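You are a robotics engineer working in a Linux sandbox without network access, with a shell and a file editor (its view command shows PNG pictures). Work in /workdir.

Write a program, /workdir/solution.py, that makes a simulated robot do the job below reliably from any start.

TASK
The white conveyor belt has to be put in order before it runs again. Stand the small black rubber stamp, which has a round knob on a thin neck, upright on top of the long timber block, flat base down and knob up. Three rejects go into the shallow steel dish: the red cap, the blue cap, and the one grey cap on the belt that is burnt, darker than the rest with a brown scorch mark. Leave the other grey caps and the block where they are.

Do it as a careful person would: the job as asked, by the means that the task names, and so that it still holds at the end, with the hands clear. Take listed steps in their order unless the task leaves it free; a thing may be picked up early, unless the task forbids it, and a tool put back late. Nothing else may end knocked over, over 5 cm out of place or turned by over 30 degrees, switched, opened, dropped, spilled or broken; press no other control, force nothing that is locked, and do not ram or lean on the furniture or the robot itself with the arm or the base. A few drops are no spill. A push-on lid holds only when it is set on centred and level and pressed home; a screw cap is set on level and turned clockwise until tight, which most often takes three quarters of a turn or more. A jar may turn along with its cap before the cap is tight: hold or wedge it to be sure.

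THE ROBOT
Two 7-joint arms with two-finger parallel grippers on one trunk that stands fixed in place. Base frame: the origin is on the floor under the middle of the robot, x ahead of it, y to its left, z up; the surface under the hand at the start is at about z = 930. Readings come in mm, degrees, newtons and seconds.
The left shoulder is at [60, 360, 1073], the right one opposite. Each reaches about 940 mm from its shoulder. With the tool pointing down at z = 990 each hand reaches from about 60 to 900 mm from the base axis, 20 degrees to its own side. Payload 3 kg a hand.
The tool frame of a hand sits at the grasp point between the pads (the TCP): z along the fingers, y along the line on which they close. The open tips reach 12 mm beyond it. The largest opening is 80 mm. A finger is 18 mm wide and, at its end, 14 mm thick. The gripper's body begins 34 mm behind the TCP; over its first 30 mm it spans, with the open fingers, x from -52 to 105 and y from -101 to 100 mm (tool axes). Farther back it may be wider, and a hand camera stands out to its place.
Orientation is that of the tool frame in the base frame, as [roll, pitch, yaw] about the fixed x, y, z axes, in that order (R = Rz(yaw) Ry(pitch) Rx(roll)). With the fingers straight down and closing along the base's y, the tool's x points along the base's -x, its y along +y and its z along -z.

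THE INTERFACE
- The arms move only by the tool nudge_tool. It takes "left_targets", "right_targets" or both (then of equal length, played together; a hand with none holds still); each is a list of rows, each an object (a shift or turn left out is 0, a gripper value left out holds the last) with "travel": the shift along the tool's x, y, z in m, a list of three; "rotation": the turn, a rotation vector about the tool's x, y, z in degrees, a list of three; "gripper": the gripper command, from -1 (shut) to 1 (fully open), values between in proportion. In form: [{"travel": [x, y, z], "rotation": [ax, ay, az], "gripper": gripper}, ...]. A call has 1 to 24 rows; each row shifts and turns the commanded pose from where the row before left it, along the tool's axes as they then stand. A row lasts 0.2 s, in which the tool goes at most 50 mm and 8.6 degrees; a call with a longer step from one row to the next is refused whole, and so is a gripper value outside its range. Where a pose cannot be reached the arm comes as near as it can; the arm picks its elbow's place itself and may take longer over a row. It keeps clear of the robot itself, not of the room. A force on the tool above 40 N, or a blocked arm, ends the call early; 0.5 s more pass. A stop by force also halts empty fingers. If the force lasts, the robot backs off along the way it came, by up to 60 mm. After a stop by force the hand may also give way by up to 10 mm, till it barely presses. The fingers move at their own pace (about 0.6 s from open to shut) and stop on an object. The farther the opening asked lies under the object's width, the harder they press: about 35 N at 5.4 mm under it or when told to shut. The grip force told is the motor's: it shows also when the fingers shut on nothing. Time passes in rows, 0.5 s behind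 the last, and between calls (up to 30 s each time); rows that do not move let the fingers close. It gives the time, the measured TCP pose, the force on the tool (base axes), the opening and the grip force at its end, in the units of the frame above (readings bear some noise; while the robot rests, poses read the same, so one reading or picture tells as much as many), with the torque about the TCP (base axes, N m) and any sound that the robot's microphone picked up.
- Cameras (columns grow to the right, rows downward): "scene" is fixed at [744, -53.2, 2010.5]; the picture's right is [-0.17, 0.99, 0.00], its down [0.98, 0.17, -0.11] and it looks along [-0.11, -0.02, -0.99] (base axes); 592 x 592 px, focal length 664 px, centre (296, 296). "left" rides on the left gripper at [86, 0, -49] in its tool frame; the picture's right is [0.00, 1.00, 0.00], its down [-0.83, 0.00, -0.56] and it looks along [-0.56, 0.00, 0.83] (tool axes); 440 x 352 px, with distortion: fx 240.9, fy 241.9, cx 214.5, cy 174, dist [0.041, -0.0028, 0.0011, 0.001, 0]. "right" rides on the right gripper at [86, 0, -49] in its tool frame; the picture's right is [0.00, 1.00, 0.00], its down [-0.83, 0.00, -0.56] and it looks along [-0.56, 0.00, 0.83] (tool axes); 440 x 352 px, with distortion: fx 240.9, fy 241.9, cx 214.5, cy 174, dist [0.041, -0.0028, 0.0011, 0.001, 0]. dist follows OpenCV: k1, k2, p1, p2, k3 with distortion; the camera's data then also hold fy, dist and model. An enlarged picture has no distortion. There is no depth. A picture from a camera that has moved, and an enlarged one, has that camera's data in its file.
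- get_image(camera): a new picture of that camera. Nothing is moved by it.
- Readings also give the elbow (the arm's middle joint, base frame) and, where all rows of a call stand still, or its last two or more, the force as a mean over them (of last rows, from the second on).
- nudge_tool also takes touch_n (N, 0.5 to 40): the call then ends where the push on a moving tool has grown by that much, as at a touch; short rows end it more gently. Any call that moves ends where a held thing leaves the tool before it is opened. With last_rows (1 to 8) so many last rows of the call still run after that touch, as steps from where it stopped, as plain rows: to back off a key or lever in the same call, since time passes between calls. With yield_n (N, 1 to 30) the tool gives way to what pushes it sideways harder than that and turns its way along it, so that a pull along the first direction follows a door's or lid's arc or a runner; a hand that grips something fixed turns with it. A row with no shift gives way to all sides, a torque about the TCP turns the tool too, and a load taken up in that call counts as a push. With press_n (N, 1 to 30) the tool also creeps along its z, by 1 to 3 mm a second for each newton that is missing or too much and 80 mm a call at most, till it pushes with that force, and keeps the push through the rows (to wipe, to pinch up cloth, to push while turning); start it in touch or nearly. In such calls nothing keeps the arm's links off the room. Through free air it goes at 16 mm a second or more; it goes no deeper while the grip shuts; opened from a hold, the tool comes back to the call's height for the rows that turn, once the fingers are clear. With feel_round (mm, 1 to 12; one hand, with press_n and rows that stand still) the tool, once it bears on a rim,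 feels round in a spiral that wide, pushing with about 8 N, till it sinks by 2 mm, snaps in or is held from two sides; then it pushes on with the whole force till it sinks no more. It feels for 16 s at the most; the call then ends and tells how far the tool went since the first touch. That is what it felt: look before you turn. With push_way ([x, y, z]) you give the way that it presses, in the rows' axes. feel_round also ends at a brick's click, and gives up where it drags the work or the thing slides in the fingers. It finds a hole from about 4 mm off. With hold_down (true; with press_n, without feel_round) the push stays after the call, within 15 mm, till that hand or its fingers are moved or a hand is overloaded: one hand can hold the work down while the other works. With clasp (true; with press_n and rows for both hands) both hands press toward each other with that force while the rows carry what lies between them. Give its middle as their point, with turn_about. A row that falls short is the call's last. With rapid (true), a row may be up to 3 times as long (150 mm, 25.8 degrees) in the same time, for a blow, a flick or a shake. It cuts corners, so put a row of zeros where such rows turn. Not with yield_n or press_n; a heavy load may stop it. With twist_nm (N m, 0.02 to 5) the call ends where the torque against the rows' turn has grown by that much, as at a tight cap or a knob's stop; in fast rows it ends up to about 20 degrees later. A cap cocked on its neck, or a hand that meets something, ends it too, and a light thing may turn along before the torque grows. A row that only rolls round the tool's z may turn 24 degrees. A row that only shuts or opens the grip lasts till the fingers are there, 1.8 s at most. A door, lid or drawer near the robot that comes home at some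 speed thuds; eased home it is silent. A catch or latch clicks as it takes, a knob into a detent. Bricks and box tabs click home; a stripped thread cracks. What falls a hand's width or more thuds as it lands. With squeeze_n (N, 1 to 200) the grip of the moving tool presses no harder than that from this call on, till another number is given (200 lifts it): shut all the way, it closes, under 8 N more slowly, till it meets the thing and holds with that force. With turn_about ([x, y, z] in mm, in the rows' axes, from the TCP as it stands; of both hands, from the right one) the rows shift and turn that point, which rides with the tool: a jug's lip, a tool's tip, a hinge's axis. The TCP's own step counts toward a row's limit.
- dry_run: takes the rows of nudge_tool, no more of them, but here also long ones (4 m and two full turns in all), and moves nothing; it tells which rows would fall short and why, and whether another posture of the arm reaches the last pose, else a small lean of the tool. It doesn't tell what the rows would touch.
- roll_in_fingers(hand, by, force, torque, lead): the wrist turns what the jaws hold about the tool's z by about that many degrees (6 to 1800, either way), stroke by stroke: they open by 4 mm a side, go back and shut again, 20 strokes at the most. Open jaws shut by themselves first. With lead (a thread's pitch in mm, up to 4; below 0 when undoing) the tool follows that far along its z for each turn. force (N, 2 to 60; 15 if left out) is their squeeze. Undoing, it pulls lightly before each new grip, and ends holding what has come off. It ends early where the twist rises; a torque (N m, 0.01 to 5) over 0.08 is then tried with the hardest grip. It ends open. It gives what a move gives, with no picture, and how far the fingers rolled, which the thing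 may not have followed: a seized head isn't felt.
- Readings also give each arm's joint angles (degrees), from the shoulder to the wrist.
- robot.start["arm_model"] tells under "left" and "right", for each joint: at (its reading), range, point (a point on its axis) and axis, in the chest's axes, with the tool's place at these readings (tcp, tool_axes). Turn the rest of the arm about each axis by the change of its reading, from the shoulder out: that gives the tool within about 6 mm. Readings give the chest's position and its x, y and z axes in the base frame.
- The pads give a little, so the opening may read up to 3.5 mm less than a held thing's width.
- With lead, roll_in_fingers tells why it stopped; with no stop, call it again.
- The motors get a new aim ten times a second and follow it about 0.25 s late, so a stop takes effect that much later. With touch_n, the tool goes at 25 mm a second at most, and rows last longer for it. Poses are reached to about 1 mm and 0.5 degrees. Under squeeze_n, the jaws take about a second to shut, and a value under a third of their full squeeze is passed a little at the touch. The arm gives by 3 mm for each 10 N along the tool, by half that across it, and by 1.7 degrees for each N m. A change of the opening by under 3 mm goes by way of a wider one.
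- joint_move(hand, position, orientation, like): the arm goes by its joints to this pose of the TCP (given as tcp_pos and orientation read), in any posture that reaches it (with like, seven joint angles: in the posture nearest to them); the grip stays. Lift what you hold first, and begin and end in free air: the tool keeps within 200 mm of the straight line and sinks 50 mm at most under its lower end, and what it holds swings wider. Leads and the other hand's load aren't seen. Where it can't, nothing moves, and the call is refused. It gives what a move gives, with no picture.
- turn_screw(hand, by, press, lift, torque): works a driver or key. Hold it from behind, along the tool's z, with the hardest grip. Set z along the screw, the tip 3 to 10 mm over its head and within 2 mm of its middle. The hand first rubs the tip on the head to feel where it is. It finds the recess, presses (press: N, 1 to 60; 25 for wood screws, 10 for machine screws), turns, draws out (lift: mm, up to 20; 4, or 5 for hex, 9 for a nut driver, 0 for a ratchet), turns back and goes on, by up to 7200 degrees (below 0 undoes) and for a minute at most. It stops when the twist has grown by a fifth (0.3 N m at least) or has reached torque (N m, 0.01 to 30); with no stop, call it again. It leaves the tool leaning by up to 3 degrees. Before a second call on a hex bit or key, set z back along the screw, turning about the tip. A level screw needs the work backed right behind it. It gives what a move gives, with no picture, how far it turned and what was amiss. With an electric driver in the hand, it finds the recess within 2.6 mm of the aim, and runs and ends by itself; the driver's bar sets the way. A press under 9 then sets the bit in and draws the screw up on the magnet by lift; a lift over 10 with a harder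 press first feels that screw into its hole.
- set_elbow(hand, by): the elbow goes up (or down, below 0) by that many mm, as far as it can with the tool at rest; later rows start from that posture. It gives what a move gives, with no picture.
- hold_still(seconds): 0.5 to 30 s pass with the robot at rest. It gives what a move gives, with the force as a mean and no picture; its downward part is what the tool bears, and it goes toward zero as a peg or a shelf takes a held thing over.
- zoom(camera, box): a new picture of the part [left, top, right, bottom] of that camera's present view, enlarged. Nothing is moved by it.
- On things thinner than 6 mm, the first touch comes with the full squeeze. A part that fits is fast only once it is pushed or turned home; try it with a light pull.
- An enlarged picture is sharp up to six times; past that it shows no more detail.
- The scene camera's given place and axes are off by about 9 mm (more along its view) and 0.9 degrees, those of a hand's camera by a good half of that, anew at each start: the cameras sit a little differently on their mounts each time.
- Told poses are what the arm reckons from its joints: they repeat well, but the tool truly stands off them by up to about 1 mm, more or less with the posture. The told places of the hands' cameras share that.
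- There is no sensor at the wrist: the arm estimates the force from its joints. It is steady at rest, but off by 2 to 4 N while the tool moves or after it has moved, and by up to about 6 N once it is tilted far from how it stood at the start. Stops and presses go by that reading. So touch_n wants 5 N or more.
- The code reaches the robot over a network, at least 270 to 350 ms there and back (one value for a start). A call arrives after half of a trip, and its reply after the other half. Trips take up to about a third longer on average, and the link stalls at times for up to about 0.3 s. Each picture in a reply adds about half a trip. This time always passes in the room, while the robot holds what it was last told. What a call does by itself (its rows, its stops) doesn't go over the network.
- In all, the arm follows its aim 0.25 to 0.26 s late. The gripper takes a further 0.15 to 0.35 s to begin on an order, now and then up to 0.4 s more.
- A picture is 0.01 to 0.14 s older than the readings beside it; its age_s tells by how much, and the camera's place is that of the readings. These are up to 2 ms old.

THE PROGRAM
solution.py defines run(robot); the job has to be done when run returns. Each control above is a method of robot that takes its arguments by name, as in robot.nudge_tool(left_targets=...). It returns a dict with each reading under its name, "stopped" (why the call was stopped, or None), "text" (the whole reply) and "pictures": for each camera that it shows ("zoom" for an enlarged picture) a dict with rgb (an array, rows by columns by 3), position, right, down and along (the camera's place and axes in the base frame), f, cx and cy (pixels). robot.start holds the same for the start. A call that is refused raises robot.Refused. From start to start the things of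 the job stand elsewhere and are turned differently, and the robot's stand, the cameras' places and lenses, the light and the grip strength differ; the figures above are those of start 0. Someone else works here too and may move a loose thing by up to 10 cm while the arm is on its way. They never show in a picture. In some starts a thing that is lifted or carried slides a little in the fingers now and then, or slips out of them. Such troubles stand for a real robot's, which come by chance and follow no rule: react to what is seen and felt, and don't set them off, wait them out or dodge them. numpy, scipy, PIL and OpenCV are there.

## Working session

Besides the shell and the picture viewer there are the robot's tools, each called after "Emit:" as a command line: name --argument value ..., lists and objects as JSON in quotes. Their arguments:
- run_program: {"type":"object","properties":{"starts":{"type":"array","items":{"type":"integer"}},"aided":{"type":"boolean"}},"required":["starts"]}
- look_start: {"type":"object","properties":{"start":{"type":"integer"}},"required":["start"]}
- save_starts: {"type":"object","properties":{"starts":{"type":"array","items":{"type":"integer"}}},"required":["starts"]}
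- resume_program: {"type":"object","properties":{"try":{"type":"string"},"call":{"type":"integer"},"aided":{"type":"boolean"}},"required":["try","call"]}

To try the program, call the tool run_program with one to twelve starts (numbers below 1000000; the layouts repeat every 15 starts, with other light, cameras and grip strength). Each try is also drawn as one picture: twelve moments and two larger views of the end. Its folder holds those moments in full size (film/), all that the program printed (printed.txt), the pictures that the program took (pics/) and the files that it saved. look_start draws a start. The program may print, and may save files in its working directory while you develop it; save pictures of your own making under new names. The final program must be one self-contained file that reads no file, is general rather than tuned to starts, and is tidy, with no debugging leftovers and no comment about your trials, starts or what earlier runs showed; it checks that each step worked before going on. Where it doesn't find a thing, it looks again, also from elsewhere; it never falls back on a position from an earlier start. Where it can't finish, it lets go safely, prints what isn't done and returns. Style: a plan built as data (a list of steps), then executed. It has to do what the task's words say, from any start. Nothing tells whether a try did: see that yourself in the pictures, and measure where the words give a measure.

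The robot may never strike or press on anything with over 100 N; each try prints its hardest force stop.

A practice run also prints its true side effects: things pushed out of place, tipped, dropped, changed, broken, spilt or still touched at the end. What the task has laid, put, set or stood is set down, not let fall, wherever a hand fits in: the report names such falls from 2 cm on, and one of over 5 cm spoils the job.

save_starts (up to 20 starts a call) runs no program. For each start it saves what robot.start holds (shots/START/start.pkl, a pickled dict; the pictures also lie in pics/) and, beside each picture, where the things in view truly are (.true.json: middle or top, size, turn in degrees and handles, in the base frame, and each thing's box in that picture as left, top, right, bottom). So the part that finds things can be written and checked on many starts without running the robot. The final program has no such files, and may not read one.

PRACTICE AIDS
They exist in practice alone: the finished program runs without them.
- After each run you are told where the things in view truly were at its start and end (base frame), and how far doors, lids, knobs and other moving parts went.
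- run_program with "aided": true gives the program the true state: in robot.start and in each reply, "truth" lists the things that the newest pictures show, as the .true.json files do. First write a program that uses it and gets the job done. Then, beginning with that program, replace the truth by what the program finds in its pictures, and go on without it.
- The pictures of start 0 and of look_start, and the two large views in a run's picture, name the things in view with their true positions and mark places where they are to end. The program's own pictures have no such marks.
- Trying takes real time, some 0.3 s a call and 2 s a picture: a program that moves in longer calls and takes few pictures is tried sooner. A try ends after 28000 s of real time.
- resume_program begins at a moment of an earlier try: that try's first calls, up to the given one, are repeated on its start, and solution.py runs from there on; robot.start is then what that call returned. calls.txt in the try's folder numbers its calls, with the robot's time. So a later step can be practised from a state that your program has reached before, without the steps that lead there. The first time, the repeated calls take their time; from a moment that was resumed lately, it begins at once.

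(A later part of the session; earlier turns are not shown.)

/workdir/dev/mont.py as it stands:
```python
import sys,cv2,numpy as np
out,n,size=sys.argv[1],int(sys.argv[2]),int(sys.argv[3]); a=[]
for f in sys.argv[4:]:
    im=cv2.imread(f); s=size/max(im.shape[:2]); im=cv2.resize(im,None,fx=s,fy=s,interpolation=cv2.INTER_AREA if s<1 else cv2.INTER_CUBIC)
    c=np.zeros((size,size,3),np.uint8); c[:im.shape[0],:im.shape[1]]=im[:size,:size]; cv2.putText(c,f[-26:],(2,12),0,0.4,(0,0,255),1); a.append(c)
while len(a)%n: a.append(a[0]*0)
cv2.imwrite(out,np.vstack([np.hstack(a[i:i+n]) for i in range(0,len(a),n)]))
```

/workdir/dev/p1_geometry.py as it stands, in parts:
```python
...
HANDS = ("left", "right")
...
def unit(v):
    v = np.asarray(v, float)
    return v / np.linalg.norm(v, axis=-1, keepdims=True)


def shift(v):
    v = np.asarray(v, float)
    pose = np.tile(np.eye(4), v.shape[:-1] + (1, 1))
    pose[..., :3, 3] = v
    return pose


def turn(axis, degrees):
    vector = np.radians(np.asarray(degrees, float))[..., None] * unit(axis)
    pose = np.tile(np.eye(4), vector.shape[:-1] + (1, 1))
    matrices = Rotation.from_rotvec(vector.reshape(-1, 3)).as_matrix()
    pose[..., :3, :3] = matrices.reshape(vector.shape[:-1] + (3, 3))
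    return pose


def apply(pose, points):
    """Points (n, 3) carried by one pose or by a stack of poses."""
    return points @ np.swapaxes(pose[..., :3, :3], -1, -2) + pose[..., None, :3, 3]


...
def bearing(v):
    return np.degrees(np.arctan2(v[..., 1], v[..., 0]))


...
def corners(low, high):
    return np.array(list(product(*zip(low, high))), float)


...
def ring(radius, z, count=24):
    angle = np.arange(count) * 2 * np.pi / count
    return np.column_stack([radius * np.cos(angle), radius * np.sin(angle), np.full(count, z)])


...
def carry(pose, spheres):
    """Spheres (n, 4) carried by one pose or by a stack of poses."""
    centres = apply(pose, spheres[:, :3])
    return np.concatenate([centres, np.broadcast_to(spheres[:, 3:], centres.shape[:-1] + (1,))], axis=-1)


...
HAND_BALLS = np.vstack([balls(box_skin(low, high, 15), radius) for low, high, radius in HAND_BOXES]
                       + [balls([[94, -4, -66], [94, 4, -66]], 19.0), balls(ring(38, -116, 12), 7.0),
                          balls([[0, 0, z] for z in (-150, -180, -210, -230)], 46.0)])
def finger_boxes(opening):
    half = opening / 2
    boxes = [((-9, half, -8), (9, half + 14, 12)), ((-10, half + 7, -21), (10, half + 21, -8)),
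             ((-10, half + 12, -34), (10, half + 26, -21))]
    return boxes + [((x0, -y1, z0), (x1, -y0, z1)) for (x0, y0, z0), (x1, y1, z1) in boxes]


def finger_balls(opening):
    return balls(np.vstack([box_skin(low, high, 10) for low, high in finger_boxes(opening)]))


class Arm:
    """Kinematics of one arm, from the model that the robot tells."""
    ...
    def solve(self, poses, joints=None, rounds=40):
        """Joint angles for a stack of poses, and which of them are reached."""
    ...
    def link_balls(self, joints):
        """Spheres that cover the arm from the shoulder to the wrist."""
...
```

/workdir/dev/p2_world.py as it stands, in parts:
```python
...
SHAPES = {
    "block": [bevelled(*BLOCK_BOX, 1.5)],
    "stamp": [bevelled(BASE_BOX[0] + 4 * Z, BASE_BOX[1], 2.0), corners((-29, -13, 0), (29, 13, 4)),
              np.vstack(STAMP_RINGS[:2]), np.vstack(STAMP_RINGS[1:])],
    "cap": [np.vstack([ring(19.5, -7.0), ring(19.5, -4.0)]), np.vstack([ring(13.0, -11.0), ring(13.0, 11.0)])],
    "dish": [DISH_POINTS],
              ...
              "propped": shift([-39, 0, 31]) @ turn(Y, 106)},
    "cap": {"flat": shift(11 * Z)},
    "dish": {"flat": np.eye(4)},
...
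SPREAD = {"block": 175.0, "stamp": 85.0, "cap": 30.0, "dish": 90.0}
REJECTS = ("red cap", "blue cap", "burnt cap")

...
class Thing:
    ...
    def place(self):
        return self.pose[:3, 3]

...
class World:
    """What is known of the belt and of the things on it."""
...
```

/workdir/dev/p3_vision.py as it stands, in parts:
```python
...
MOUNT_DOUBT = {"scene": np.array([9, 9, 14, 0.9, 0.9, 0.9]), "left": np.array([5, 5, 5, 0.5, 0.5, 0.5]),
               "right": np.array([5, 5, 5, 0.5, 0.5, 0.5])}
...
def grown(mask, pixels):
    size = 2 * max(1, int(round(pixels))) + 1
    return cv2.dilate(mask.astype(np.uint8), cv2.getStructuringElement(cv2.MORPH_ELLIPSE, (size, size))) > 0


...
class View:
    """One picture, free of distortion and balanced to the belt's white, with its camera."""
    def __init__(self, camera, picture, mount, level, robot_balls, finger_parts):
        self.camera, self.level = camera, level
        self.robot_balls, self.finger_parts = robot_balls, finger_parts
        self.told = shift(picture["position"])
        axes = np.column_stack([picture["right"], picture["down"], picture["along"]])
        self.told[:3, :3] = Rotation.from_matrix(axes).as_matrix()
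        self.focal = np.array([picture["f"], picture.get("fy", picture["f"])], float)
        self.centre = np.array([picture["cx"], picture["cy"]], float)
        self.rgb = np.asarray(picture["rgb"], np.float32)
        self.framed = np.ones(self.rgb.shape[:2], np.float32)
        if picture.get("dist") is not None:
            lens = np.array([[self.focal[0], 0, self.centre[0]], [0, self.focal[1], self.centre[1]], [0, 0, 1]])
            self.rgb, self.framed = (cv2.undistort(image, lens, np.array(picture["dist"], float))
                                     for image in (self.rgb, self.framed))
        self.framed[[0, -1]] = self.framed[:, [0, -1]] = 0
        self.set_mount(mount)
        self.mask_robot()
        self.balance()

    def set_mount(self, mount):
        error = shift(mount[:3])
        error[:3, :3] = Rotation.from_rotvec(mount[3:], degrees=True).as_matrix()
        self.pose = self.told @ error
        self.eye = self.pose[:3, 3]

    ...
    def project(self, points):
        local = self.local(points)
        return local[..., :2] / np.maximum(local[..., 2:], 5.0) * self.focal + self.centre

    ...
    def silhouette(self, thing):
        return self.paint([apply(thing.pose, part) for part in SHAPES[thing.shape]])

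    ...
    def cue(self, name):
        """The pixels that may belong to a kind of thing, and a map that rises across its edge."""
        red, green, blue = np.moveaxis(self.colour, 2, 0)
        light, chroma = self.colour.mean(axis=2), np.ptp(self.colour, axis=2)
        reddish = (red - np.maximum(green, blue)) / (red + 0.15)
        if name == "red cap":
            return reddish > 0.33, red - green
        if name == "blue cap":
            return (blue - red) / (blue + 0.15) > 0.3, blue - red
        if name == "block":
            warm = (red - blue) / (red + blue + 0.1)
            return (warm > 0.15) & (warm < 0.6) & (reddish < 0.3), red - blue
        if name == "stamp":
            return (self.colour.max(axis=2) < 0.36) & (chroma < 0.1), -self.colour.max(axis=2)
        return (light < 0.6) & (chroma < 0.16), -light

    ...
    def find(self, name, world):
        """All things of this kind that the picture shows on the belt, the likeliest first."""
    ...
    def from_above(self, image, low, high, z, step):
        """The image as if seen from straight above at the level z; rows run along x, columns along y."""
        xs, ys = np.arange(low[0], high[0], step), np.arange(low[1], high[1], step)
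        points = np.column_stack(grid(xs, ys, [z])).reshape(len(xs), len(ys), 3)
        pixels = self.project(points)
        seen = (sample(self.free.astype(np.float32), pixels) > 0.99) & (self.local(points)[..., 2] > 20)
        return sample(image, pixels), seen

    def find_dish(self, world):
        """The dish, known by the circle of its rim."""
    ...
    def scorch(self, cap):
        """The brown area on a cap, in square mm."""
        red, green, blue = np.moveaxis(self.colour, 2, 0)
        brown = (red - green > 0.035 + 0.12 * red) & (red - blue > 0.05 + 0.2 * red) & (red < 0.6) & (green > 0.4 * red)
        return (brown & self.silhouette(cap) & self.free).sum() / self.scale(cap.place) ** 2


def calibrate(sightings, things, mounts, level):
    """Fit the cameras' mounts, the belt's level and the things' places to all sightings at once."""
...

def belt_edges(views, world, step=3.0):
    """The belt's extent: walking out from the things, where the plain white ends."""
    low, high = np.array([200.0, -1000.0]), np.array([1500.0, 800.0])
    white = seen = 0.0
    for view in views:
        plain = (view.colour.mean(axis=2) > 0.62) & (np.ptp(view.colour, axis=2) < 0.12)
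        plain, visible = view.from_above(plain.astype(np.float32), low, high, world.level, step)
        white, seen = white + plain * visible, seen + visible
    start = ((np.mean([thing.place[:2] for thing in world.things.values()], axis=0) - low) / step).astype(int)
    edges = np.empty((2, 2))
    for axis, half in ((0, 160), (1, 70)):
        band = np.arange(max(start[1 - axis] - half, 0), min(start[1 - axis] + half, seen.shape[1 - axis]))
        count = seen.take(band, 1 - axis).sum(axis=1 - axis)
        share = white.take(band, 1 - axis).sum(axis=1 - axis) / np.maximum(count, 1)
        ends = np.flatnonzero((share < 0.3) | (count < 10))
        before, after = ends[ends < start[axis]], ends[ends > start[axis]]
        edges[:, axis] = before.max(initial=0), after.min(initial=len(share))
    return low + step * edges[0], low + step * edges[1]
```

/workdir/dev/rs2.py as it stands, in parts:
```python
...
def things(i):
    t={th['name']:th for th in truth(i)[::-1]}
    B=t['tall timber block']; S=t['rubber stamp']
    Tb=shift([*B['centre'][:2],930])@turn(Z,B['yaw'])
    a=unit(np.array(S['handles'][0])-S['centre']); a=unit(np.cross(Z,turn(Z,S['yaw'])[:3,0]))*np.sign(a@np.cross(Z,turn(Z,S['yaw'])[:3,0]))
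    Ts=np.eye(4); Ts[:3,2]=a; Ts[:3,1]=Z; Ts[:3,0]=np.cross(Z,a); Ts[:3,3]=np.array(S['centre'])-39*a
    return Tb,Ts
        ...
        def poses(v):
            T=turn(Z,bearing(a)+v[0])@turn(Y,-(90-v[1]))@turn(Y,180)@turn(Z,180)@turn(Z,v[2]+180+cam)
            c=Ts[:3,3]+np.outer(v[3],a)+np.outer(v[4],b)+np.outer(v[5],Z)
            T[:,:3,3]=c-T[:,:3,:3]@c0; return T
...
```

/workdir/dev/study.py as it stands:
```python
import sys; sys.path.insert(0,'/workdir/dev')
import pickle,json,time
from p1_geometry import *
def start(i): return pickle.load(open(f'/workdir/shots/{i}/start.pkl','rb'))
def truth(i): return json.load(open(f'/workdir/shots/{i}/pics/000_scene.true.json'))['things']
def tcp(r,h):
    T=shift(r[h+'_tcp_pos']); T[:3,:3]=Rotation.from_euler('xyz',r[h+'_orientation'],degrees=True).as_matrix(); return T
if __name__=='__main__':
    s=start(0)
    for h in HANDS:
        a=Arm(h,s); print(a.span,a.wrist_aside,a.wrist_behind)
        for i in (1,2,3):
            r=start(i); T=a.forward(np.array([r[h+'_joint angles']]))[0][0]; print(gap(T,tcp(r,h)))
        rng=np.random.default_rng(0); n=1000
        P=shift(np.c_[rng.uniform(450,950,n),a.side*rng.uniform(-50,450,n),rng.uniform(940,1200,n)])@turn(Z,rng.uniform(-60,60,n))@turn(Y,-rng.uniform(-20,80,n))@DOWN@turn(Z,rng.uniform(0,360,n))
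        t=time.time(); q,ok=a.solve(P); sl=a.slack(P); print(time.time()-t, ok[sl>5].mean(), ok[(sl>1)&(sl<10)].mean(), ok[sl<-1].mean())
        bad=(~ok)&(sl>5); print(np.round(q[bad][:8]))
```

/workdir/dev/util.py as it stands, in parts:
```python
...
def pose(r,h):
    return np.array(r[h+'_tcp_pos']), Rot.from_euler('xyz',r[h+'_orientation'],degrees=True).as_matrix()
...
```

```bash
cd /workdir/dev && ls . ../runs && cat > vtest.py <<'EOF'
from study import *
from p3_vision import *
import glob
def mkview(cam,pic,r,arms,mounts,level):
    B=[];F=[]
    for h in HANDS:
        T=tcp(r,h); w=r[h+'_width']
        if h==cam: F=[apply(T,corners(np.subtract(lo,4),np.add(hi,4))) for lo,hi in finger_boxes(w)]
        else: B+=[arms[h].link_balls(np.array([r[h+'_joint angles']]))[0],carry(T,HAND_BALLS),carry(T,finger_balls(w))]
    return View(cam,pic,mounts[cam],level,np.vstack(B),F)
def true_things(i):
    t=truth(i); caps=[x for x in t if x['name']=='moulded cap' and x['tilt']==0]
    g=lambda n:[x for x in t if x['name']==n][0]
    return {'block':g('tall timber block'),'stamp':g('rubber stamp'),'dish':g('steel parts dish'),'burnt cap':g('burnt cap'),'red cap':caps[0],'blue cap':caps[1]}
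def centre(th): return apply(th.pose,np.array([[0,0,39. if th.shape=='stamp' else 0]]))[0]
def err(th,t):
    e=centre(th)[:2]-t['centre'][:2]; s='%.1f,%.1f'%tuple(e)
    if th.shape in('block','stamp'): s+=' y%.1f'%((bearing(th.pose[:3,0])-t['yaw']+90)%180-90)
    if th.shape=='stamp' and th.rest!='lying': s+=' '+th.rest
    return s+' q%.2f'%th.quality
def draw(v,things,fn):
    im=np.clip(v.rgb[:,:,::-1],0,255).astype(np.uint8).copy(); im[~v.free]=im[~v.free]//2+np.array([0,0,90],np.uint8)
    im=cv2.resize(im,None,fx=2,fy=2,interpolation=cv2.INTER_CUBIC)
    for th in things:
        for part in SHAPES[th.shape]:
            px=(v.project(apply(th.pose,part))+0.25)*2; cv2.polylines(im,[cv2.convexHull(np.round(px*8).astype(np.int32))],True,(0,200,0),1,shift=3)
    cv2.imwrite(fn,im)
def survey(i,verbose=False):
    s,data=pickle.load(open(sorted(glob.glob(f'/workdir/runs/*_start{i}/survey.pkl'))[-1],'rb')); arms={h:Arm(h,s) for h in HANDS}
    mounts={c:np.zeros(6) for c in MOUNT_DOUBT}; W=World(); t0=time.time()
    views=[mkview(c,p,r,arms,mounts,930) for c,p,r,_ in data]; TT=true_things(i); S=[]
    for name in ('block','stamp','red cap','blue cap'):
        f=[(v,x[0]) for v in views for x in [v.find(name,W)] if x]
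        if verbose: print(name,[(v.camera[0],err(t,TT[name])) for v,t in f])
        best=max(f,key=lambda a:sum(b.quality for _,b in f if np.linalg.norm(b.place-a[1].place)<20)+a[1].quality)[1]; W.things[name]=best
        S+=[(v,name,t) for v,t in f if np.linalg.norm(t.place-best.place)<(70 if v.camera=='scene' else 30)]
    t1=time.time(); mounts,poses,W.level=calibrate(S,W.things,mounts,930); t2=time.time()
    for n in poses: W.things[n].pose=poses[n]
    for v in views: v.set_mount(mounts[v.camera]); v.level=W.level
    W.low,W.high=belt_edges(views,W)
    print(i,'level %.1f'%W.level,len(S),{n:err(t,TT[n]) for n,t in W.things.items()},'belt',W.low-TT['burnt cap']['centre'][:2],W.high-TT['burnt cap']['centre'][:2],'t %.1f %.1f'%(t1-t0,t2-t1))
    return views,W,TT,mounts
if __name__=='__main__':
    for i in map(int,sys.argv[1:]): 
        views,W,TT,mounts=survey(i,len(sys.argv)<3)
        pickle.dump((views,W,TT,mounts),open(f'/tmp/cal{i}.pkl','wb'))
EOF
python3 vtest.py 4
```

```text
.:
__pycache__
mont.py
p1_geometry.py
p2_world.py
p3_vision.py
rake_study.py
rs2.py
study.py
util.py

../runs:
002_start10
004_start13
005_start0
006_start4
007_start0
007_start1
007_start2
007_start3
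007_start4
007_start5
007_start6
007_start7
block [('s', '-9.3,11.6 y-0.5 q0.98'), ('l', '16.0,5.6 y-0.7 q0.71'), ('l', '15.2,5.7 y-1.0 q0.72'), ('l', '0.4,-2.9 y1.3 q0.68'), ('r', '0.1,-4.7 y-0.4 q0.85'), ('r', '3.2,-0.8 y-0.7 q0.94'), ('r', '5.6,6.9 y-0.4 q0.92'), ('r', '89.8,-0.5 y-0.3 q0.55')]
stamp [('s', '-9.7,13.8 y-0.1 q0.90'), ('l', '7.2,43.9 y7.1 standing q0.65'), ('r', '-3.6,-4.5 y-0.7 q0.67'), ('r', '4.3,-1.7 y-0.8 q0.63'), ('r', '-6.5,6.9 y0.4 q0.70')]
red cap [('s', '-9.3,10.8 q0.79'), ('l', '6.0,13.8 q0.93'), ('l', '8.2,6.8 q0.52'), ('r', '-2.3,-7.0 q0.95'), ('r', '7.1,-3.1 q0.92'), ('r', '3.9,6.0 q0.99'), ('r', '-7.6,5.5 q0.93')]
blue cap [('s', '-9.0,13.3 q0.86'), ('l', '5.6,3.8 q0.80'), ('l', '9.8,-4.5 q0.80'), ('l', '2.3,-12.9 q0.84'), ('l', '-1.0,-5.2 q0.80'), ('r', '8.9,4.3 q0.85'), ('r', '7.0,14.9 q0.77'), ('r', '-6.0,14.4 q0.95')]
4 level 928.0 27 {'block': '0.5,-0.1 y-0.4 q0.94', 'stamp': '0.1,1.2 y-0.3 q0.70', 'red cap': '0.4,-0.5 q0.99', 'blue cap': '1.6,1.2 q0.80'} belt [-391.  250.] [359. 256.] t 9.7 2.1
```

```bash
cd /workdir/dev && (python3 vtest.py 0 1 2 3 & python3 vtest.py 5 6 7; wait); cat > /tmp/m.py <<'EOF'
import sys; sys.path.insert(0,'/workdir/dev')
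from vtest import *
views,W,TT,m=pickle.load(open('/tmp/cal0.pkl','rb'))
print({k:v.round(1) for k,v in m.items()})
for k,v in enumerate(views): draw(v,list(W.things.values())+v.find_dish(W)+v.find('grey cap',W),f'/tmp/v{k}.png')
EOF
python3 /tmp/m.py; python3 mont.py /tmp/a.png 2 700 /tmp/v0.png /tmp/v1.png /tmp/v6.png /tmp/v7.png
```

```text
5 level 927.9 27 {'block': '1.7,0.6 y-0.3 q0.99', 'stamp': '1.2,0.9 y-0.3 q0.87', 'red cap': '-0.7,0.2 q1.00', 'blue cap': '-0.8,1.3 q1.00'} belt [-392. -522.] [523. 789.] t 7.4 4.7
6 level 928.1 27 {'block': '-0.1,-0.2 y-0.3 q0.99', 'stamp': '-0.0,-0.3 y-0.3 q0.62', 'red cap': '0.2,-1.8 q0.99', 'blue cap': '3.5,1.7 q0.88'} belt [-390.  258.] [531. 789.] t 12.3 7.0
7 level 928.0 26 {'block': '-0.3,1.7 y-0.2 q0.71', 'stamp': '-0.3,0.8 y-0.6 q0.55', 'red cap': '-2.0,1.0 q0.91', 'blue cap': '-1.3,1.7 q0.94'} belt [-394. -464.] [524. 802.] t 10.5 7.9
0 level 928.6 29 {'block': '-0.2,0.7 y0.6 q0.99', 'stamp': '-0.4,0.6 y0.5 q0.80', 'red cap': '-0.4,-0.3 q1.00', 'blue cap': '-1.5,1.6 q1.00'} belt [-394. -336.] [503. 786.] t 8.3 4.8
1 level 928.0 28 {'block': '2.5,-0.4 y0.5 q0.98', 'stamp': '2.2,-0.2 y0.7 q0.80', 'red cap': '1.7,-1.6 q0.80', 'blue cap': '1.2,-1.0 q1.00'} belt [-391. -377.] [446. 841.] t 10.8 7.4
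2 level 929.5 28 {'block': '-0.0,0.2 y-0.3 q1.00', 'stamp': '0.4,0.8 y-0.2 q0.81', 'red cap': '-0.5,-0.3 q1.00', 'blue cap': '-1.5,0.1 q1.00'} belt [-392. -369.] [388. 792.] t 8.3 2.8
3 level 928.1 29 {'block': '1.2,-0.4 y0.3 q1.00', 'stamp': '0.9,-0.5 y0.2 q0.95', 'red cap': '-0.6,-2.3 q1.00', 'blue cap': '-1.7,-0.7 q0.95'} belt [-391. -531.] [494. 792.] t 8.4 2.6
{'left': array([-7.3,  1.2,  1.7,  0.4,  0.2,  0.1]), 'right': array([ 5.6,  5.6,  2. , -0. , -0.6,  0.1]), 'scene': array([ 6.6, -0.1, 17.9, -0.1, -0.2, -0.1])}
```

View /tmp/a.png

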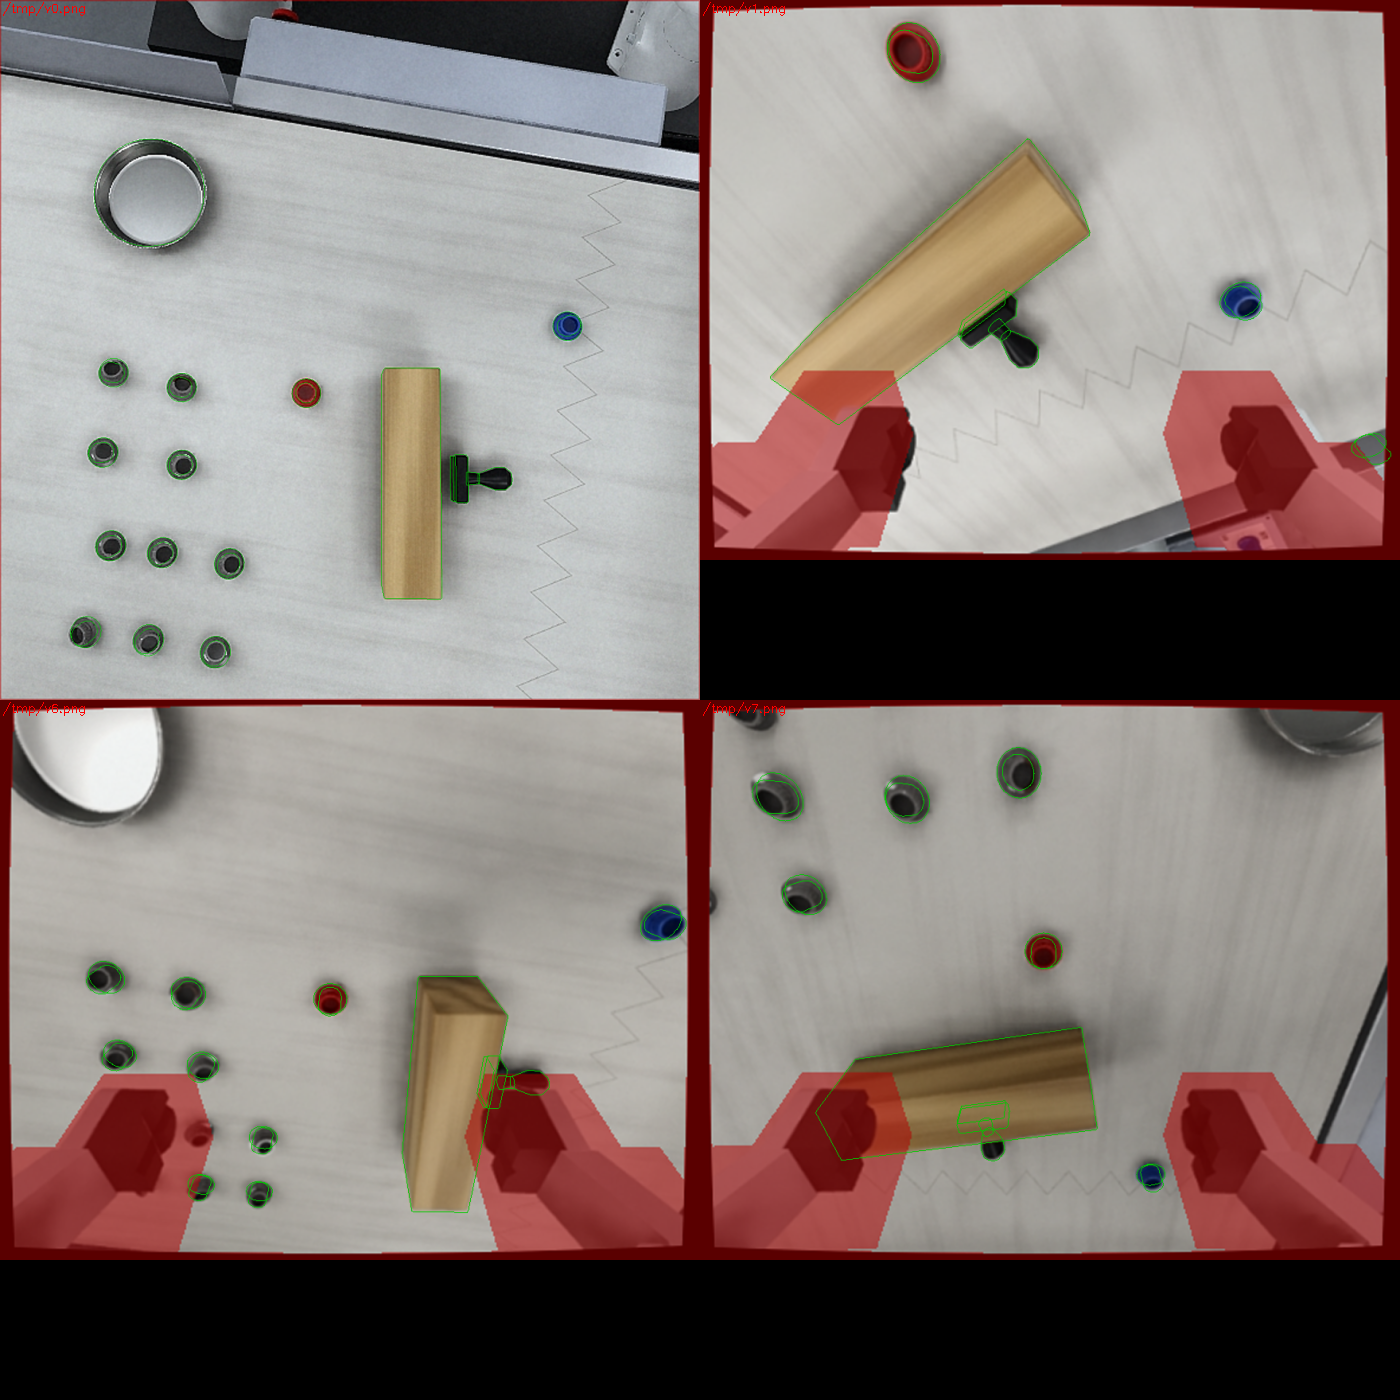

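```bash
cd /workdir && cat > solution.py <<'EOF'
import sys; sys.path.insert(0,'/workdir/dev')
from study import *
CAM=shift([86,0,-49]); CAM[:3,:3]=np.array([[0,1,0],[-.8272,0,-.562],[-.562,0,.8272]]).T
def run(robot):
    s=robot.start; arms={h:Arm(h,s) for h in HANDS}; data=[]
    def go(h,T):
        q,ok=arms[h].solve(T[None])
        try: return robot.joint_move(hand=h,position=T[:3,3].tolist(),orientation=Rotation.from_matrix(T[:3,:3]).as_euler('xyz',degrees=True).tolist(),like=q[0].tolist())
        except robot.Refused as e: print('refused',h,ok,np.round(q[0]),e)
    def view(h,eye,tgt,half):
        al=unit(np.subtract(tgt,eye)); rt=unit(np.cross(al,Z)); C=shift(eye); C[:3,:3]=np.column_stack([rt,np.cross(al,rt),al])
        T=C@np.linalg.inv(CAM); print(T[:3,3].round(),carry(T,HAND_BALLS)[:,2].min())
        go(h,shift([0,0,120])@T); r=go(h,T)
        g=robot.zoom(camera=h,box=[214-half,174-half,214+half,174+half]); data.append((h,g['pictures']['zoom'],{k:v for k,v in r.items() if k!='pictures'}))
        go(h,shift([0,0,120])@T)
    # start 5: red (612,-87), dish (598,-373), burnt (817,-283), blue (573,50)
    view('left',[760,130,1010],[573,50,941],36)
    view('left',[700,200,1080],[573,50,941],36)
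    go('left',shift([330,540,1320])@turn(Y,180))
    view('right',[740,-80,1010],[817,-283,941],36)
    view('right',[760,-150,1020],[598,-373,951],80)
    pickle.dump((s,data),open('side.pkl','wb'))
EOF
```

```text
(no output)
```

Emit:
run_program --starts '[5]' --aided true

```text
start 5: the program crashed; ended at 1 s after 3 calls; force stops 0; side effects: none; picture: runs/008_start5/film.png
truly, at the start (base frame, mm): rubber stamp middle [994.0, 147.0, 945.0], turned 64.0 degrees; tall timber block middle [907.0, 190.0, 975.0], turned 64.0 degrees; moulded cap middle [612.0, -87.0, 941.0], turned 46.0 degrees; steel parts dish middle [598.0, -373.0, 951.0], turned 51.0 degrees; moulded cap middle [573.0, 50.0, 941.0], turned -70.0 degrees; burnt cap middle [817.0, -283.0, 942.0], turned 150.0 degrees
truly, at the end (base frame, mm): rubber stamp middle [994.0, 147.0, 945.0], turned 64.0 degrees; tall timber block middle [907.0, 190.0, 975.0], turned 64.0 degrees; moulded cap middle [612.0, -87.0, 941.0], turned 46.0 degrees; steel parts dish middle [598.0, -373.0, 951.0], turned 51.0 degrees; moulded cap middle [573.0, 50.0, 941.0], turned -70.0 degrees; burnt cap middle [817.0, -283.0, 942.0], turned 150.0 degrees
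[696. 102. 940.] 871.1967131251431
refused left [False] [-25.  97.  94.  41.   8. 116.  98.] it found no way there; nothing moved
refused left [False] [-13.  97.  79.  34.  10. 126.  84.] it found no way there; nothing moved
Traceback (most recent call last):
  File "solution.py", line 17, in run
    view('left',[760,130,1010],[573,50,941],36)
    ~~~~^^^^^^^^^^^^^^^^^^^^^^^^^^^^^^^^^^^^^^^
  File "solution.py", line 14, in view
    g=robot.zoom(camera=h,box=[214-half,174-half,214+half,174+half]); data.append((h,g['pictures']['zoom'],{k:v for k,v in r.items() if k!='pictures'}))
                                                                                                                           ^^^^^^^
AttributeError: 'NoneType' object has no attribute 'items'
```

```bash
cd /workdir && python3 - <<'EOF'
s=open('solution.py').read()
s=s.replace("rt=unit(np.cross(al,Z))","rt=unit(np.cross(Z,al))")
s=s.replace("T=C@np.linalg.inv(CAM); print(T[:3,3].round(),carry(T,HAND_BALLS)[:,2].min())","T=C@np.linalg.inv(CAM); q,ok=arms[h].solve(T[None]); B=np.vstack([carry(T,HAND_BALLS),arms[h].link_balls(q)[0]]); low=(B[:,2]-B[:,3]).min(); print(T[:3,3].round(),ok,low)\n        if low<985 or not ok[0]: return")
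s=s.replace("view('left',[760,130,1010],[573,50,941],36)","view('left',[640,230,1040],[573,50,941],30)")
s=s.replace("view('left',[700,200,1080],[573,50,941],36)","view('left',[620,260,1075],[573,50,941],30)")
s=s.replace("view('right',[740,-80,1010],[817,-283,941],36)","view('right',[650,-170,1060],[817,-283,941],30)")
s=s.replace("view('right',[760,-150,1020],[598,-373,951],80)","view('right',[600,-120,1070],[598,-373,951],80)")
open('solution.py','w').write(s)
EOF
cd dev; python3 - <<'EOF'
from solution import *
s=start(5); arms={h:Arm(h,s) for h in HANDS}
for h,eye,tgt in (('left',[640,230,1040],[573,50,941]),('left',[620,260,1075],[573,50,941]),('right',[650,-170,1060],[817,-283,941]),('right',[600,-120,1070],[598,-373,951]),('right',[600,-620,1070],[598,-373,951])):
    al=unit(np.subtract(tgt,eye)); rt=unit(np.cross(Z,al)); C=shift(eye); C[:3,:3]=np.column_stack([rt,np.cross(al,rt),al])
    T=C@np.linalg.inv(CAM); q,ok=arms[h].solve(T[None]); B=np.vstack([carry(T,HAND_BALLS),arms[h].link_balls(q)[0]]); print(T[:3,3].round(),ok,(B[:,2]-B[:,3]).min(),q.round())
EOF
```

```text
[ 605.  137. 1038.] [ True] 1006.9000000000001 [[   8.   11.    7.  111.   30.   64. -110.]]
[ 598.  164. 1065.] [ True] 1006.9000000000001 [[   8.    5.    5.  115.   27.   62. -102.]]
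[ 732. -225. 1052.] [ True] 1006.9000000000001 [[ 21.  17.  -7. 104. -24.  44.  64.]]
[ 599. -219. 1072.] [False] 1006.9000000000001 [[ 40.   9. -17. 108. -26.  78. 117.]]
[ 599. -521. 1071.] [ True] 1006.9000000000001 [[ -31.   10.    6.  106.   26.   79. -124.]]
```

```bash
cd /workdir && sed -i "s/view('right',\[600,-120,1070\]/view('right',[600,-620,1070]/" solution.py
```

```text
(no output)
```

Emit:
run_program --starts '[5]' --aided true

```text
start 5: the program ran to its end; ended at 29 s after 17 calls; force stops 0; side effects: none; picture: runs/009_start5/film.png
truly, at the start (base frame, mm): rubber stamp middle [994.0, 147.0, 945.0], turned 64.0 degrees; tall timber block middle [907.0, 190.0, 975.0], turned 64.0 degrees; moulded cap middle [612.0, -87.0, 941.0], turned 46.0 degrees; steel parts dish middle [598.0, -373.0, 951.0], turned 51.0 degrees; moulded cap middle [573.0, 50.0, 941.0], turned -70.0 degrees; burnt cap middle [817.0, -283.0, 942.0], turned 150.0 degrees
truly, at the end (base frame, mm): rubber stamp middle [994.0, 147.0, 945.0], turned 64.0 degrees; tall timber block middle [907.0, 190.0, 975.0], turned 64.0 degrees; moulded cap middle [612.0, -87.0, 941.0], turned 46.0 degrees; steel parts dish middle [598.0, -373.0, 951.0], turned 51.0 degrees; moulded cap middle [573.0, 50.0, 941.0], turned -70.0 degrees; burnt cap middle [817.0, -283.0, 942.0], turned 150.0 degrees; moulded cap middle [813.0, -377.0, 942.0], turned 170.0 degrees; moulded cap middle [920.0, -368.0, 942.0], turned 125.0 degrees
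[ 605.  137. 1038.] [ True] 1006.9000000000001
[ 598.  164. 1065.] [ True] 1006.9000000000001
[ 732. -225. 1052.] [ True] 1006.9000000000001
[ 599. -521. 1071.] [ True] 1006.9000000000001
```

```bash
cd /workdir/runs/009_start5; python3 - <<'EOF'
import pickle,cv2,numpy as np
s,d=pickle.load(open('side.pkl','rb')); o=[]
for (h,p,r),t in zip(d,([573,50,941],[573,50,941],[817,-283,941],[598,-373,951])):
    v=np.array(t)-p['position']; print(p['rgb'].shape,p['f'],p['cx'],p['cy'],p.get('fy'),'px/mm',p['f']/(v@p['along']),'elev',np.degrees(np.arcsin(-v[2]/np.linalg.norm(v))))
    o.append(cv2.resize(p['rgb'][::-1,::-1,::-1],None,fx=1.4,fy=1.4))
cv2.imwrite('/tmp/a.png',np.vstack([np.hstack(o[:2]),np.hstack(o[2:])]))
EOF
```

```text
(351, 440, 3) 1415.1 222.9 175.3 None px/mm 6.5319107913896195 elev 27.339631653222394
(351, 440, 3) 1415.1 222.9 175.3 None px/mm 5.56630955250073 elev 31.916556294398028
(351, 440, 3) 1415.1 222.9 175.3 None px/mm 6.0549966216362225 elev 30.496542975925617
(351, 440, 3) 532.5 221.1 175.4 None px/mm 1.948721578261738 elev 25.79467447130082
```

View /tmp/a.png

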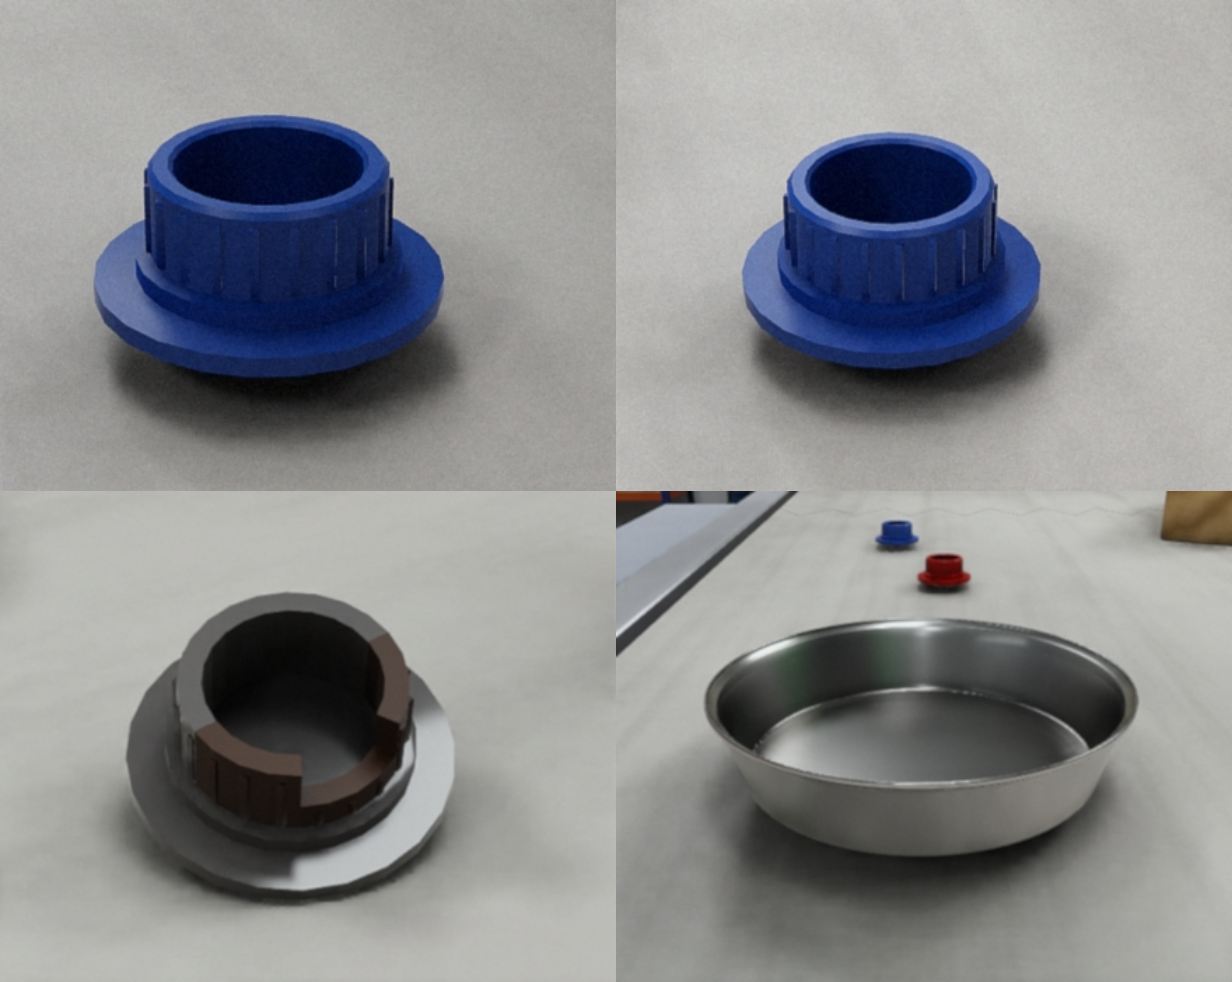

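```bash
cd /workdir/dev && python3 - <<'EOF'
s=open('p2_world.py').read()
s=s.replace('"cap": [np.vstack([ring(19.5, -7.0), ring(19.5, -4.0)]), np.vstack([ring(13.0, -11.0), ring(13.0, 11.0)])],','"cap": [np.vstack([ring(19.1, -5.0), ring(19.1, -3.0)]), np.vstack([ring(14.5, -3.0), ring(13.0, 11.0)])],')
s=s.replace('"cap": {"flat": shift(11 * Z)}','"cap": {"flat": shift(11.3 * Z)}')
open('p2_world.py','w').write(s)
s=open('p3_vision.py').read()
s=s.replace('self.centre = np.array([picture["cx"], picture["cy"]], float)','self.centre = np.array([picture["cx"], picture["cy"]]) - 0.5')
a=s.index('def belt_edges')
s=s[:a]+'''def belt_edges(views, world, step=3.0):
    """The belt's extent: walking out from the things, where the plain white ends."""
    low, high = np.array([200.0, -1000.0]), np.array([1500.0, 800.0])
    things = list(world.things.values()) + world.greys
    white = seen = 0.0
    for view in views:
        plain = (view.colour.mean(axis=2) > 0.62) & (np.ptp(view.colour, axis=2) < 0.12)
        bare = ~grown(np.any([view.silhouette(thing) for thing in things], axis=0), 6)
        maps, visible = view.from_above(np.dstack([plain & bare, bare]).astype(np.float32), low, high, world.level, step)
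        white, seen = white + maps[..., 0] * visible, seen + maps[..., 1] * visible
    start = ((np.mean([thing.place[:2] for thing in things], axis=0) - low) / step).astype(int)
    edges = np.empty((2, 2))
    for axis, half in ((0, 160), (1, 90)):
        band = np.arange(max(start[1 - axis] - half, 0), min(start[1 - axis] + half, seen.shape[1 - axis]))
        count = seen.take(band, 1 - axis).sum(axis=1 - axis)
        share = white.take(band, 1 - axis).sum(axis=1 - axis) / np.maximum(count, 1)
        ends = np.flatnonzero((share < 0.25) & (count > 25))
        before, after = ends[ends < start[axis]], ends[ends > start[axis]]
        edges[:, axis] = before.max(initial=0), after.min(initial=len(share))
    return low + step * edges[0], low + step * edges[1]
'''
open('p3_vision.py','w').write(s)
s=open('vtest.py').read()
s=s.replace("    W.low,W.high=belt_edges(views,W)\n","""    D=[(v,x[0]) for v in views for x in [v.find_dish(W)] if x]
    W.things['dish']=max(D,key=lambda a:a[1].quality)[1]
    W.low,W.high=belt_edges(views,W)
    print('   dish',[(v.camera[0],err(t,TT['dish'])) for v,t in D])
    G=[(v,g) for v in views for g in v.find('grey cap',W)]
    b=np.array(TT['burnt cap']['centre'])
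    print('   burnt',[(v.camera[0],err(g,TT['burnt cap']),round(v.scorch(g))) for v,g in G if np.linalg.norm(g.place-b)<20])
    print('   other scorch',sorted([(round(v.scorch(g)),*(g.place-b)[:2].round().tolist()) for v,g in G if np.linalg.norm(g.place-b)>=20])[::-1][:5])
""")
open('vtest.py','w').write(s)
EOF
(python3 vtest.py 0 1 2 3 > /tmp/o1 & python3 vtest.py 4 5 6 7 > /tmp/o2; wait); cat /tmp/o1 /tmp/o2 | tr -d "'"
```

```text
   dish [(s, -3.3,-3.2 q0.81)]
   burnt [(s, 0.5,-1.9 q1.00, 23), (l, -2.8,3.8 q0.75, 0), (l, 0.6,4.7 q0.84, 0), (r, -0.8,3.6 q0.84, 0), (r, -1.3,1.4 q0.82, 0), (r, 0.6,-0.5 q1.00, 38), (r, 2.0,1.4 q0.75, 3)]
   other scorch [(45, 48.0, 438.0), (0, 336.0, -64.0), (0, 332.0, -59.0), (0, 331.0, 107.0), (0, 331.0, 19.0)]
0 level 929.0 29 {block: -0.2,0.8 y0.6 q0.99, stamp: -0.4,0.7 y0.5 q0.80, red cap: -0.6,0.1 q1.00, blue cap: -1.1,1.1 q1.00, dish: -3.3,-3.2 q0.81} belt [-394. -717.] [785. 786.] t 8.3 7.1
   dish [(s, -1.5,-3.8 q0.84), (l, 1.8,-0.4 q0.80), (r, -1.1,-0.1 q0.80), (r, -1.5,-0.6 q0.76), (r, 0.7,-0.2 q0.83), (r, -2.3,-2.8 q0.62)]
   burnt [(s, 2.1,-3.0 q0.97, 25), (l, 1.8,1.4 q0.85, 0), (l, 3.9,-0.3 q0.74, 0), (r, -3.1,3.3 q0.52, 0), (r, -4.7,0.8 q0.94, 0), (r, 1.6,-1.6 q0.77, 0), (r, 1.6,0.1 q0.99, 0)]
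   other scorch [(0, 335.0, 106.0), (0, 334.0, 17.0), (0, 284.0, 805.0), (0, 228.0, 800.0), (0, 223.0, -56.0)]
1 level 928.5 28 {block: 2.2,-0.5 y0.4 q0.98, stamp: 1.7,-0.3 y0.5 q0.80, red cap: 1.2,-1.4 q0.98, blue cap: 1.0,-1.1 q1.00, dish: -1.5,-3.8 q0.84} belt [-391. -767.] [635. 841.] t 10.3 5.2
   dish [(s, 14.0,19.4 q0.62)]
   burnt [(s, 1.5,-1.7 q0.86, 22), (l, -2.3,4.9 q0.93, 0), (l, 0.8,2.2 q0.79, 0), (r, -3.2,4.4 q0.82, 0), (r, -2.2,2.0 q0.88, 0), (r, 1.5,-1.0 q0.89, 4), (r, 2.0,-0.1 q0.92, 0)]
   other scorch [(0, 321.0, 109.0), (0, 319.0, 21.0), (0, 222.0, -53.0), (0, 221.0, -51.0), (0, 219.0, 15.0)]
2 level 929.7 28 {block: 0.0,0.3 y-0.3 q1.00, stamp: 0.2,1.0 y-0.2 q0.81, red cap: -0.5,-0.1 q1.00, blue cap: -1.5,-0.4 q1.00, dish: 14.0,19.4 q0.62} belt [-392. -717.] [685. 792.] t 8.5 4.8
   dish [(s, 0.0,-1.0 q0.79), (r, -6.2,26.3 q0.58)]
   burnt [(s, 2.4,-2.0 q0.89, 3), (l, -1.4,1.1 q0.72, 0), (l, 2.2,2.2 q0.84, 0), (l, 4.4,2.9 q0.83, 6), (r, 0.6,1.2 q0.89, 0), (r, 0.9,-0.6 q0.84, 0), (r, 2.1,-2.1 q0.99, 24), (r, 3.7,-0.1 q0.77, 0)]
   other scorch [(18, 215.0, 106.0), (0, 337.0, -58.0), (0, 335.0, -61.0), (0, 332.0, 108.0), (0, 332.0, 107.0)]
3 level 928.2 29 {block: 1.0,-0.4 y0.2 q1.00, stamp: 0.8,-0.3 y0.2 q0.95, red cap: -0.1,-1.7 q1.00, blue cap: -0.8,-0.7 q0.99, dish: 0.0,-1.0 q0.79} belt [-391. -531.] [785. 789.] t 8.9 5.9
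   dish [(s, -4.2,16.1 q0.72)]
   burnt [(s, 3.5,-1.7 q0.92, 0), (l, -0.1,2.1 q0.88, 0), (l, 2.3,0.5 q0.78, 11), (r, -0.1,3.2 q0.53, 0), (r, -0.5,-0.0 q0.93, 0), (r, 4.3,-1.3 q0.83, 0), (r, 3.8,-0.6 q0.96, 0)]
   other scorch [(0, 225.0, -54.0), (0, 222.0, 15.0), (0, 221.0, 104.0), (0, 219.0, 107.0), (0, 218.0, 104.0)]
4 level 928.8 27 {block: 0.7,0.1 y-0.5 q0.92, stamp: 0.2,1.4 y-0.2 q0.69, red cap: 0.5,-0.2 q1.00, blue cap: 1.6,0.5 q0.95, dish: -4.2,16.1 q0.72} belt [-391. -497.] [635. 772.] t 10.6 8.5
   dish [(s, -1.3,1.2 q0.79), (r, -2.0,0.7 q0.69)]
   burnt [(s, 0.4,-1.0 q0.98, 7), (l, -0.2,2.9 q0.93, 0), (r, -3.4,5.1 q0.79, 0), (r, -3.6,2.6 q0.86, 0), (r, 0.0,-0.5 q0.92, 0), (r, 1.2,0.7 q0.86, 0)]
   other scorch [(0, 333.0, -59.0), (0, 330.0, 107.0), (0, 329.0, 18.0), (0, 324.0, 110.0), (0, 317.0, 109.0)]
5 level 928.0 28 {block: 1.6,0.5 y-0.4 q0.99, stamp: 0.9,0.6 y-0.4 q0.87, red cap: -0.7,0.7 q1.00, blue cap: -0.5,1.3 q1.00, dish: -1.3,1.2 q0.79} belt [-392. -525.] [685. 789.] t 6.9 5.2
   dish [(s, -0.7,-3.1 q0.83)]
   burnt [(s, 1.4,-2.5 q0.87, 0), (r, -2.5,2.5 q0.75, 0), (r, 2.5,-3.4 q0.81, 0), (r, 2.3,-2.9 q0.90, 0)]
   other scorch [(0, 337.0, -66.0), (0, 335.0, 106.0), (0, 333.0, 17.0), (0, 222.0, -55.0), (0, 219.0, 103.0)]
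6 level 928.7 27 {block: -0.1,-0.3 y-0.3 q0.99, stamp: -0.1,-0.5 y-0.3 q0.63, red cap: -0.0,-1.4 q1.00, blue cap: 2.5,1.2 q1.00, dish: -0.7,-3.1 q0.83} belt [-390. -534.] [531. 792.] t 13.1 4.1
   dish [(s, -0.8,-1.6 q0.76), (r, -1.4,-0.1 q0.75)]
   burnt [(s, 0.5,-0.8 q0.98, 0), (l, -0.1,2.2 q0.93, 0), (l, 1.6,0.4 q0.79, 0), (r, -3.0,2.9 q0.54, 0), (r, -2.3,0.5 q0.96, 0), (r, 2.7,-2.5 q0.72, 0), (r, 1.7,-1.7 q0.99, 0)]
   other scorch [(0, 334.0, -62.0), (0, 331.0, 109.0), (0, 329.0, 20.0), (0, 322.0, 24.0), (0, 220.0, -52.0)]
7 level 927.8 26 {block: -0.2,1.8 y-0.3 q0.71, stamp: -0.2,1.0 y-0.4 q0.52, red cap: -1.8,1.0 q1.00, blue cap: -1.4,1.4 q0.98, dish: -0.8,-1.6 q0.76} belt [-394. -767.] [524. 802.] t 10.3 2.9
```

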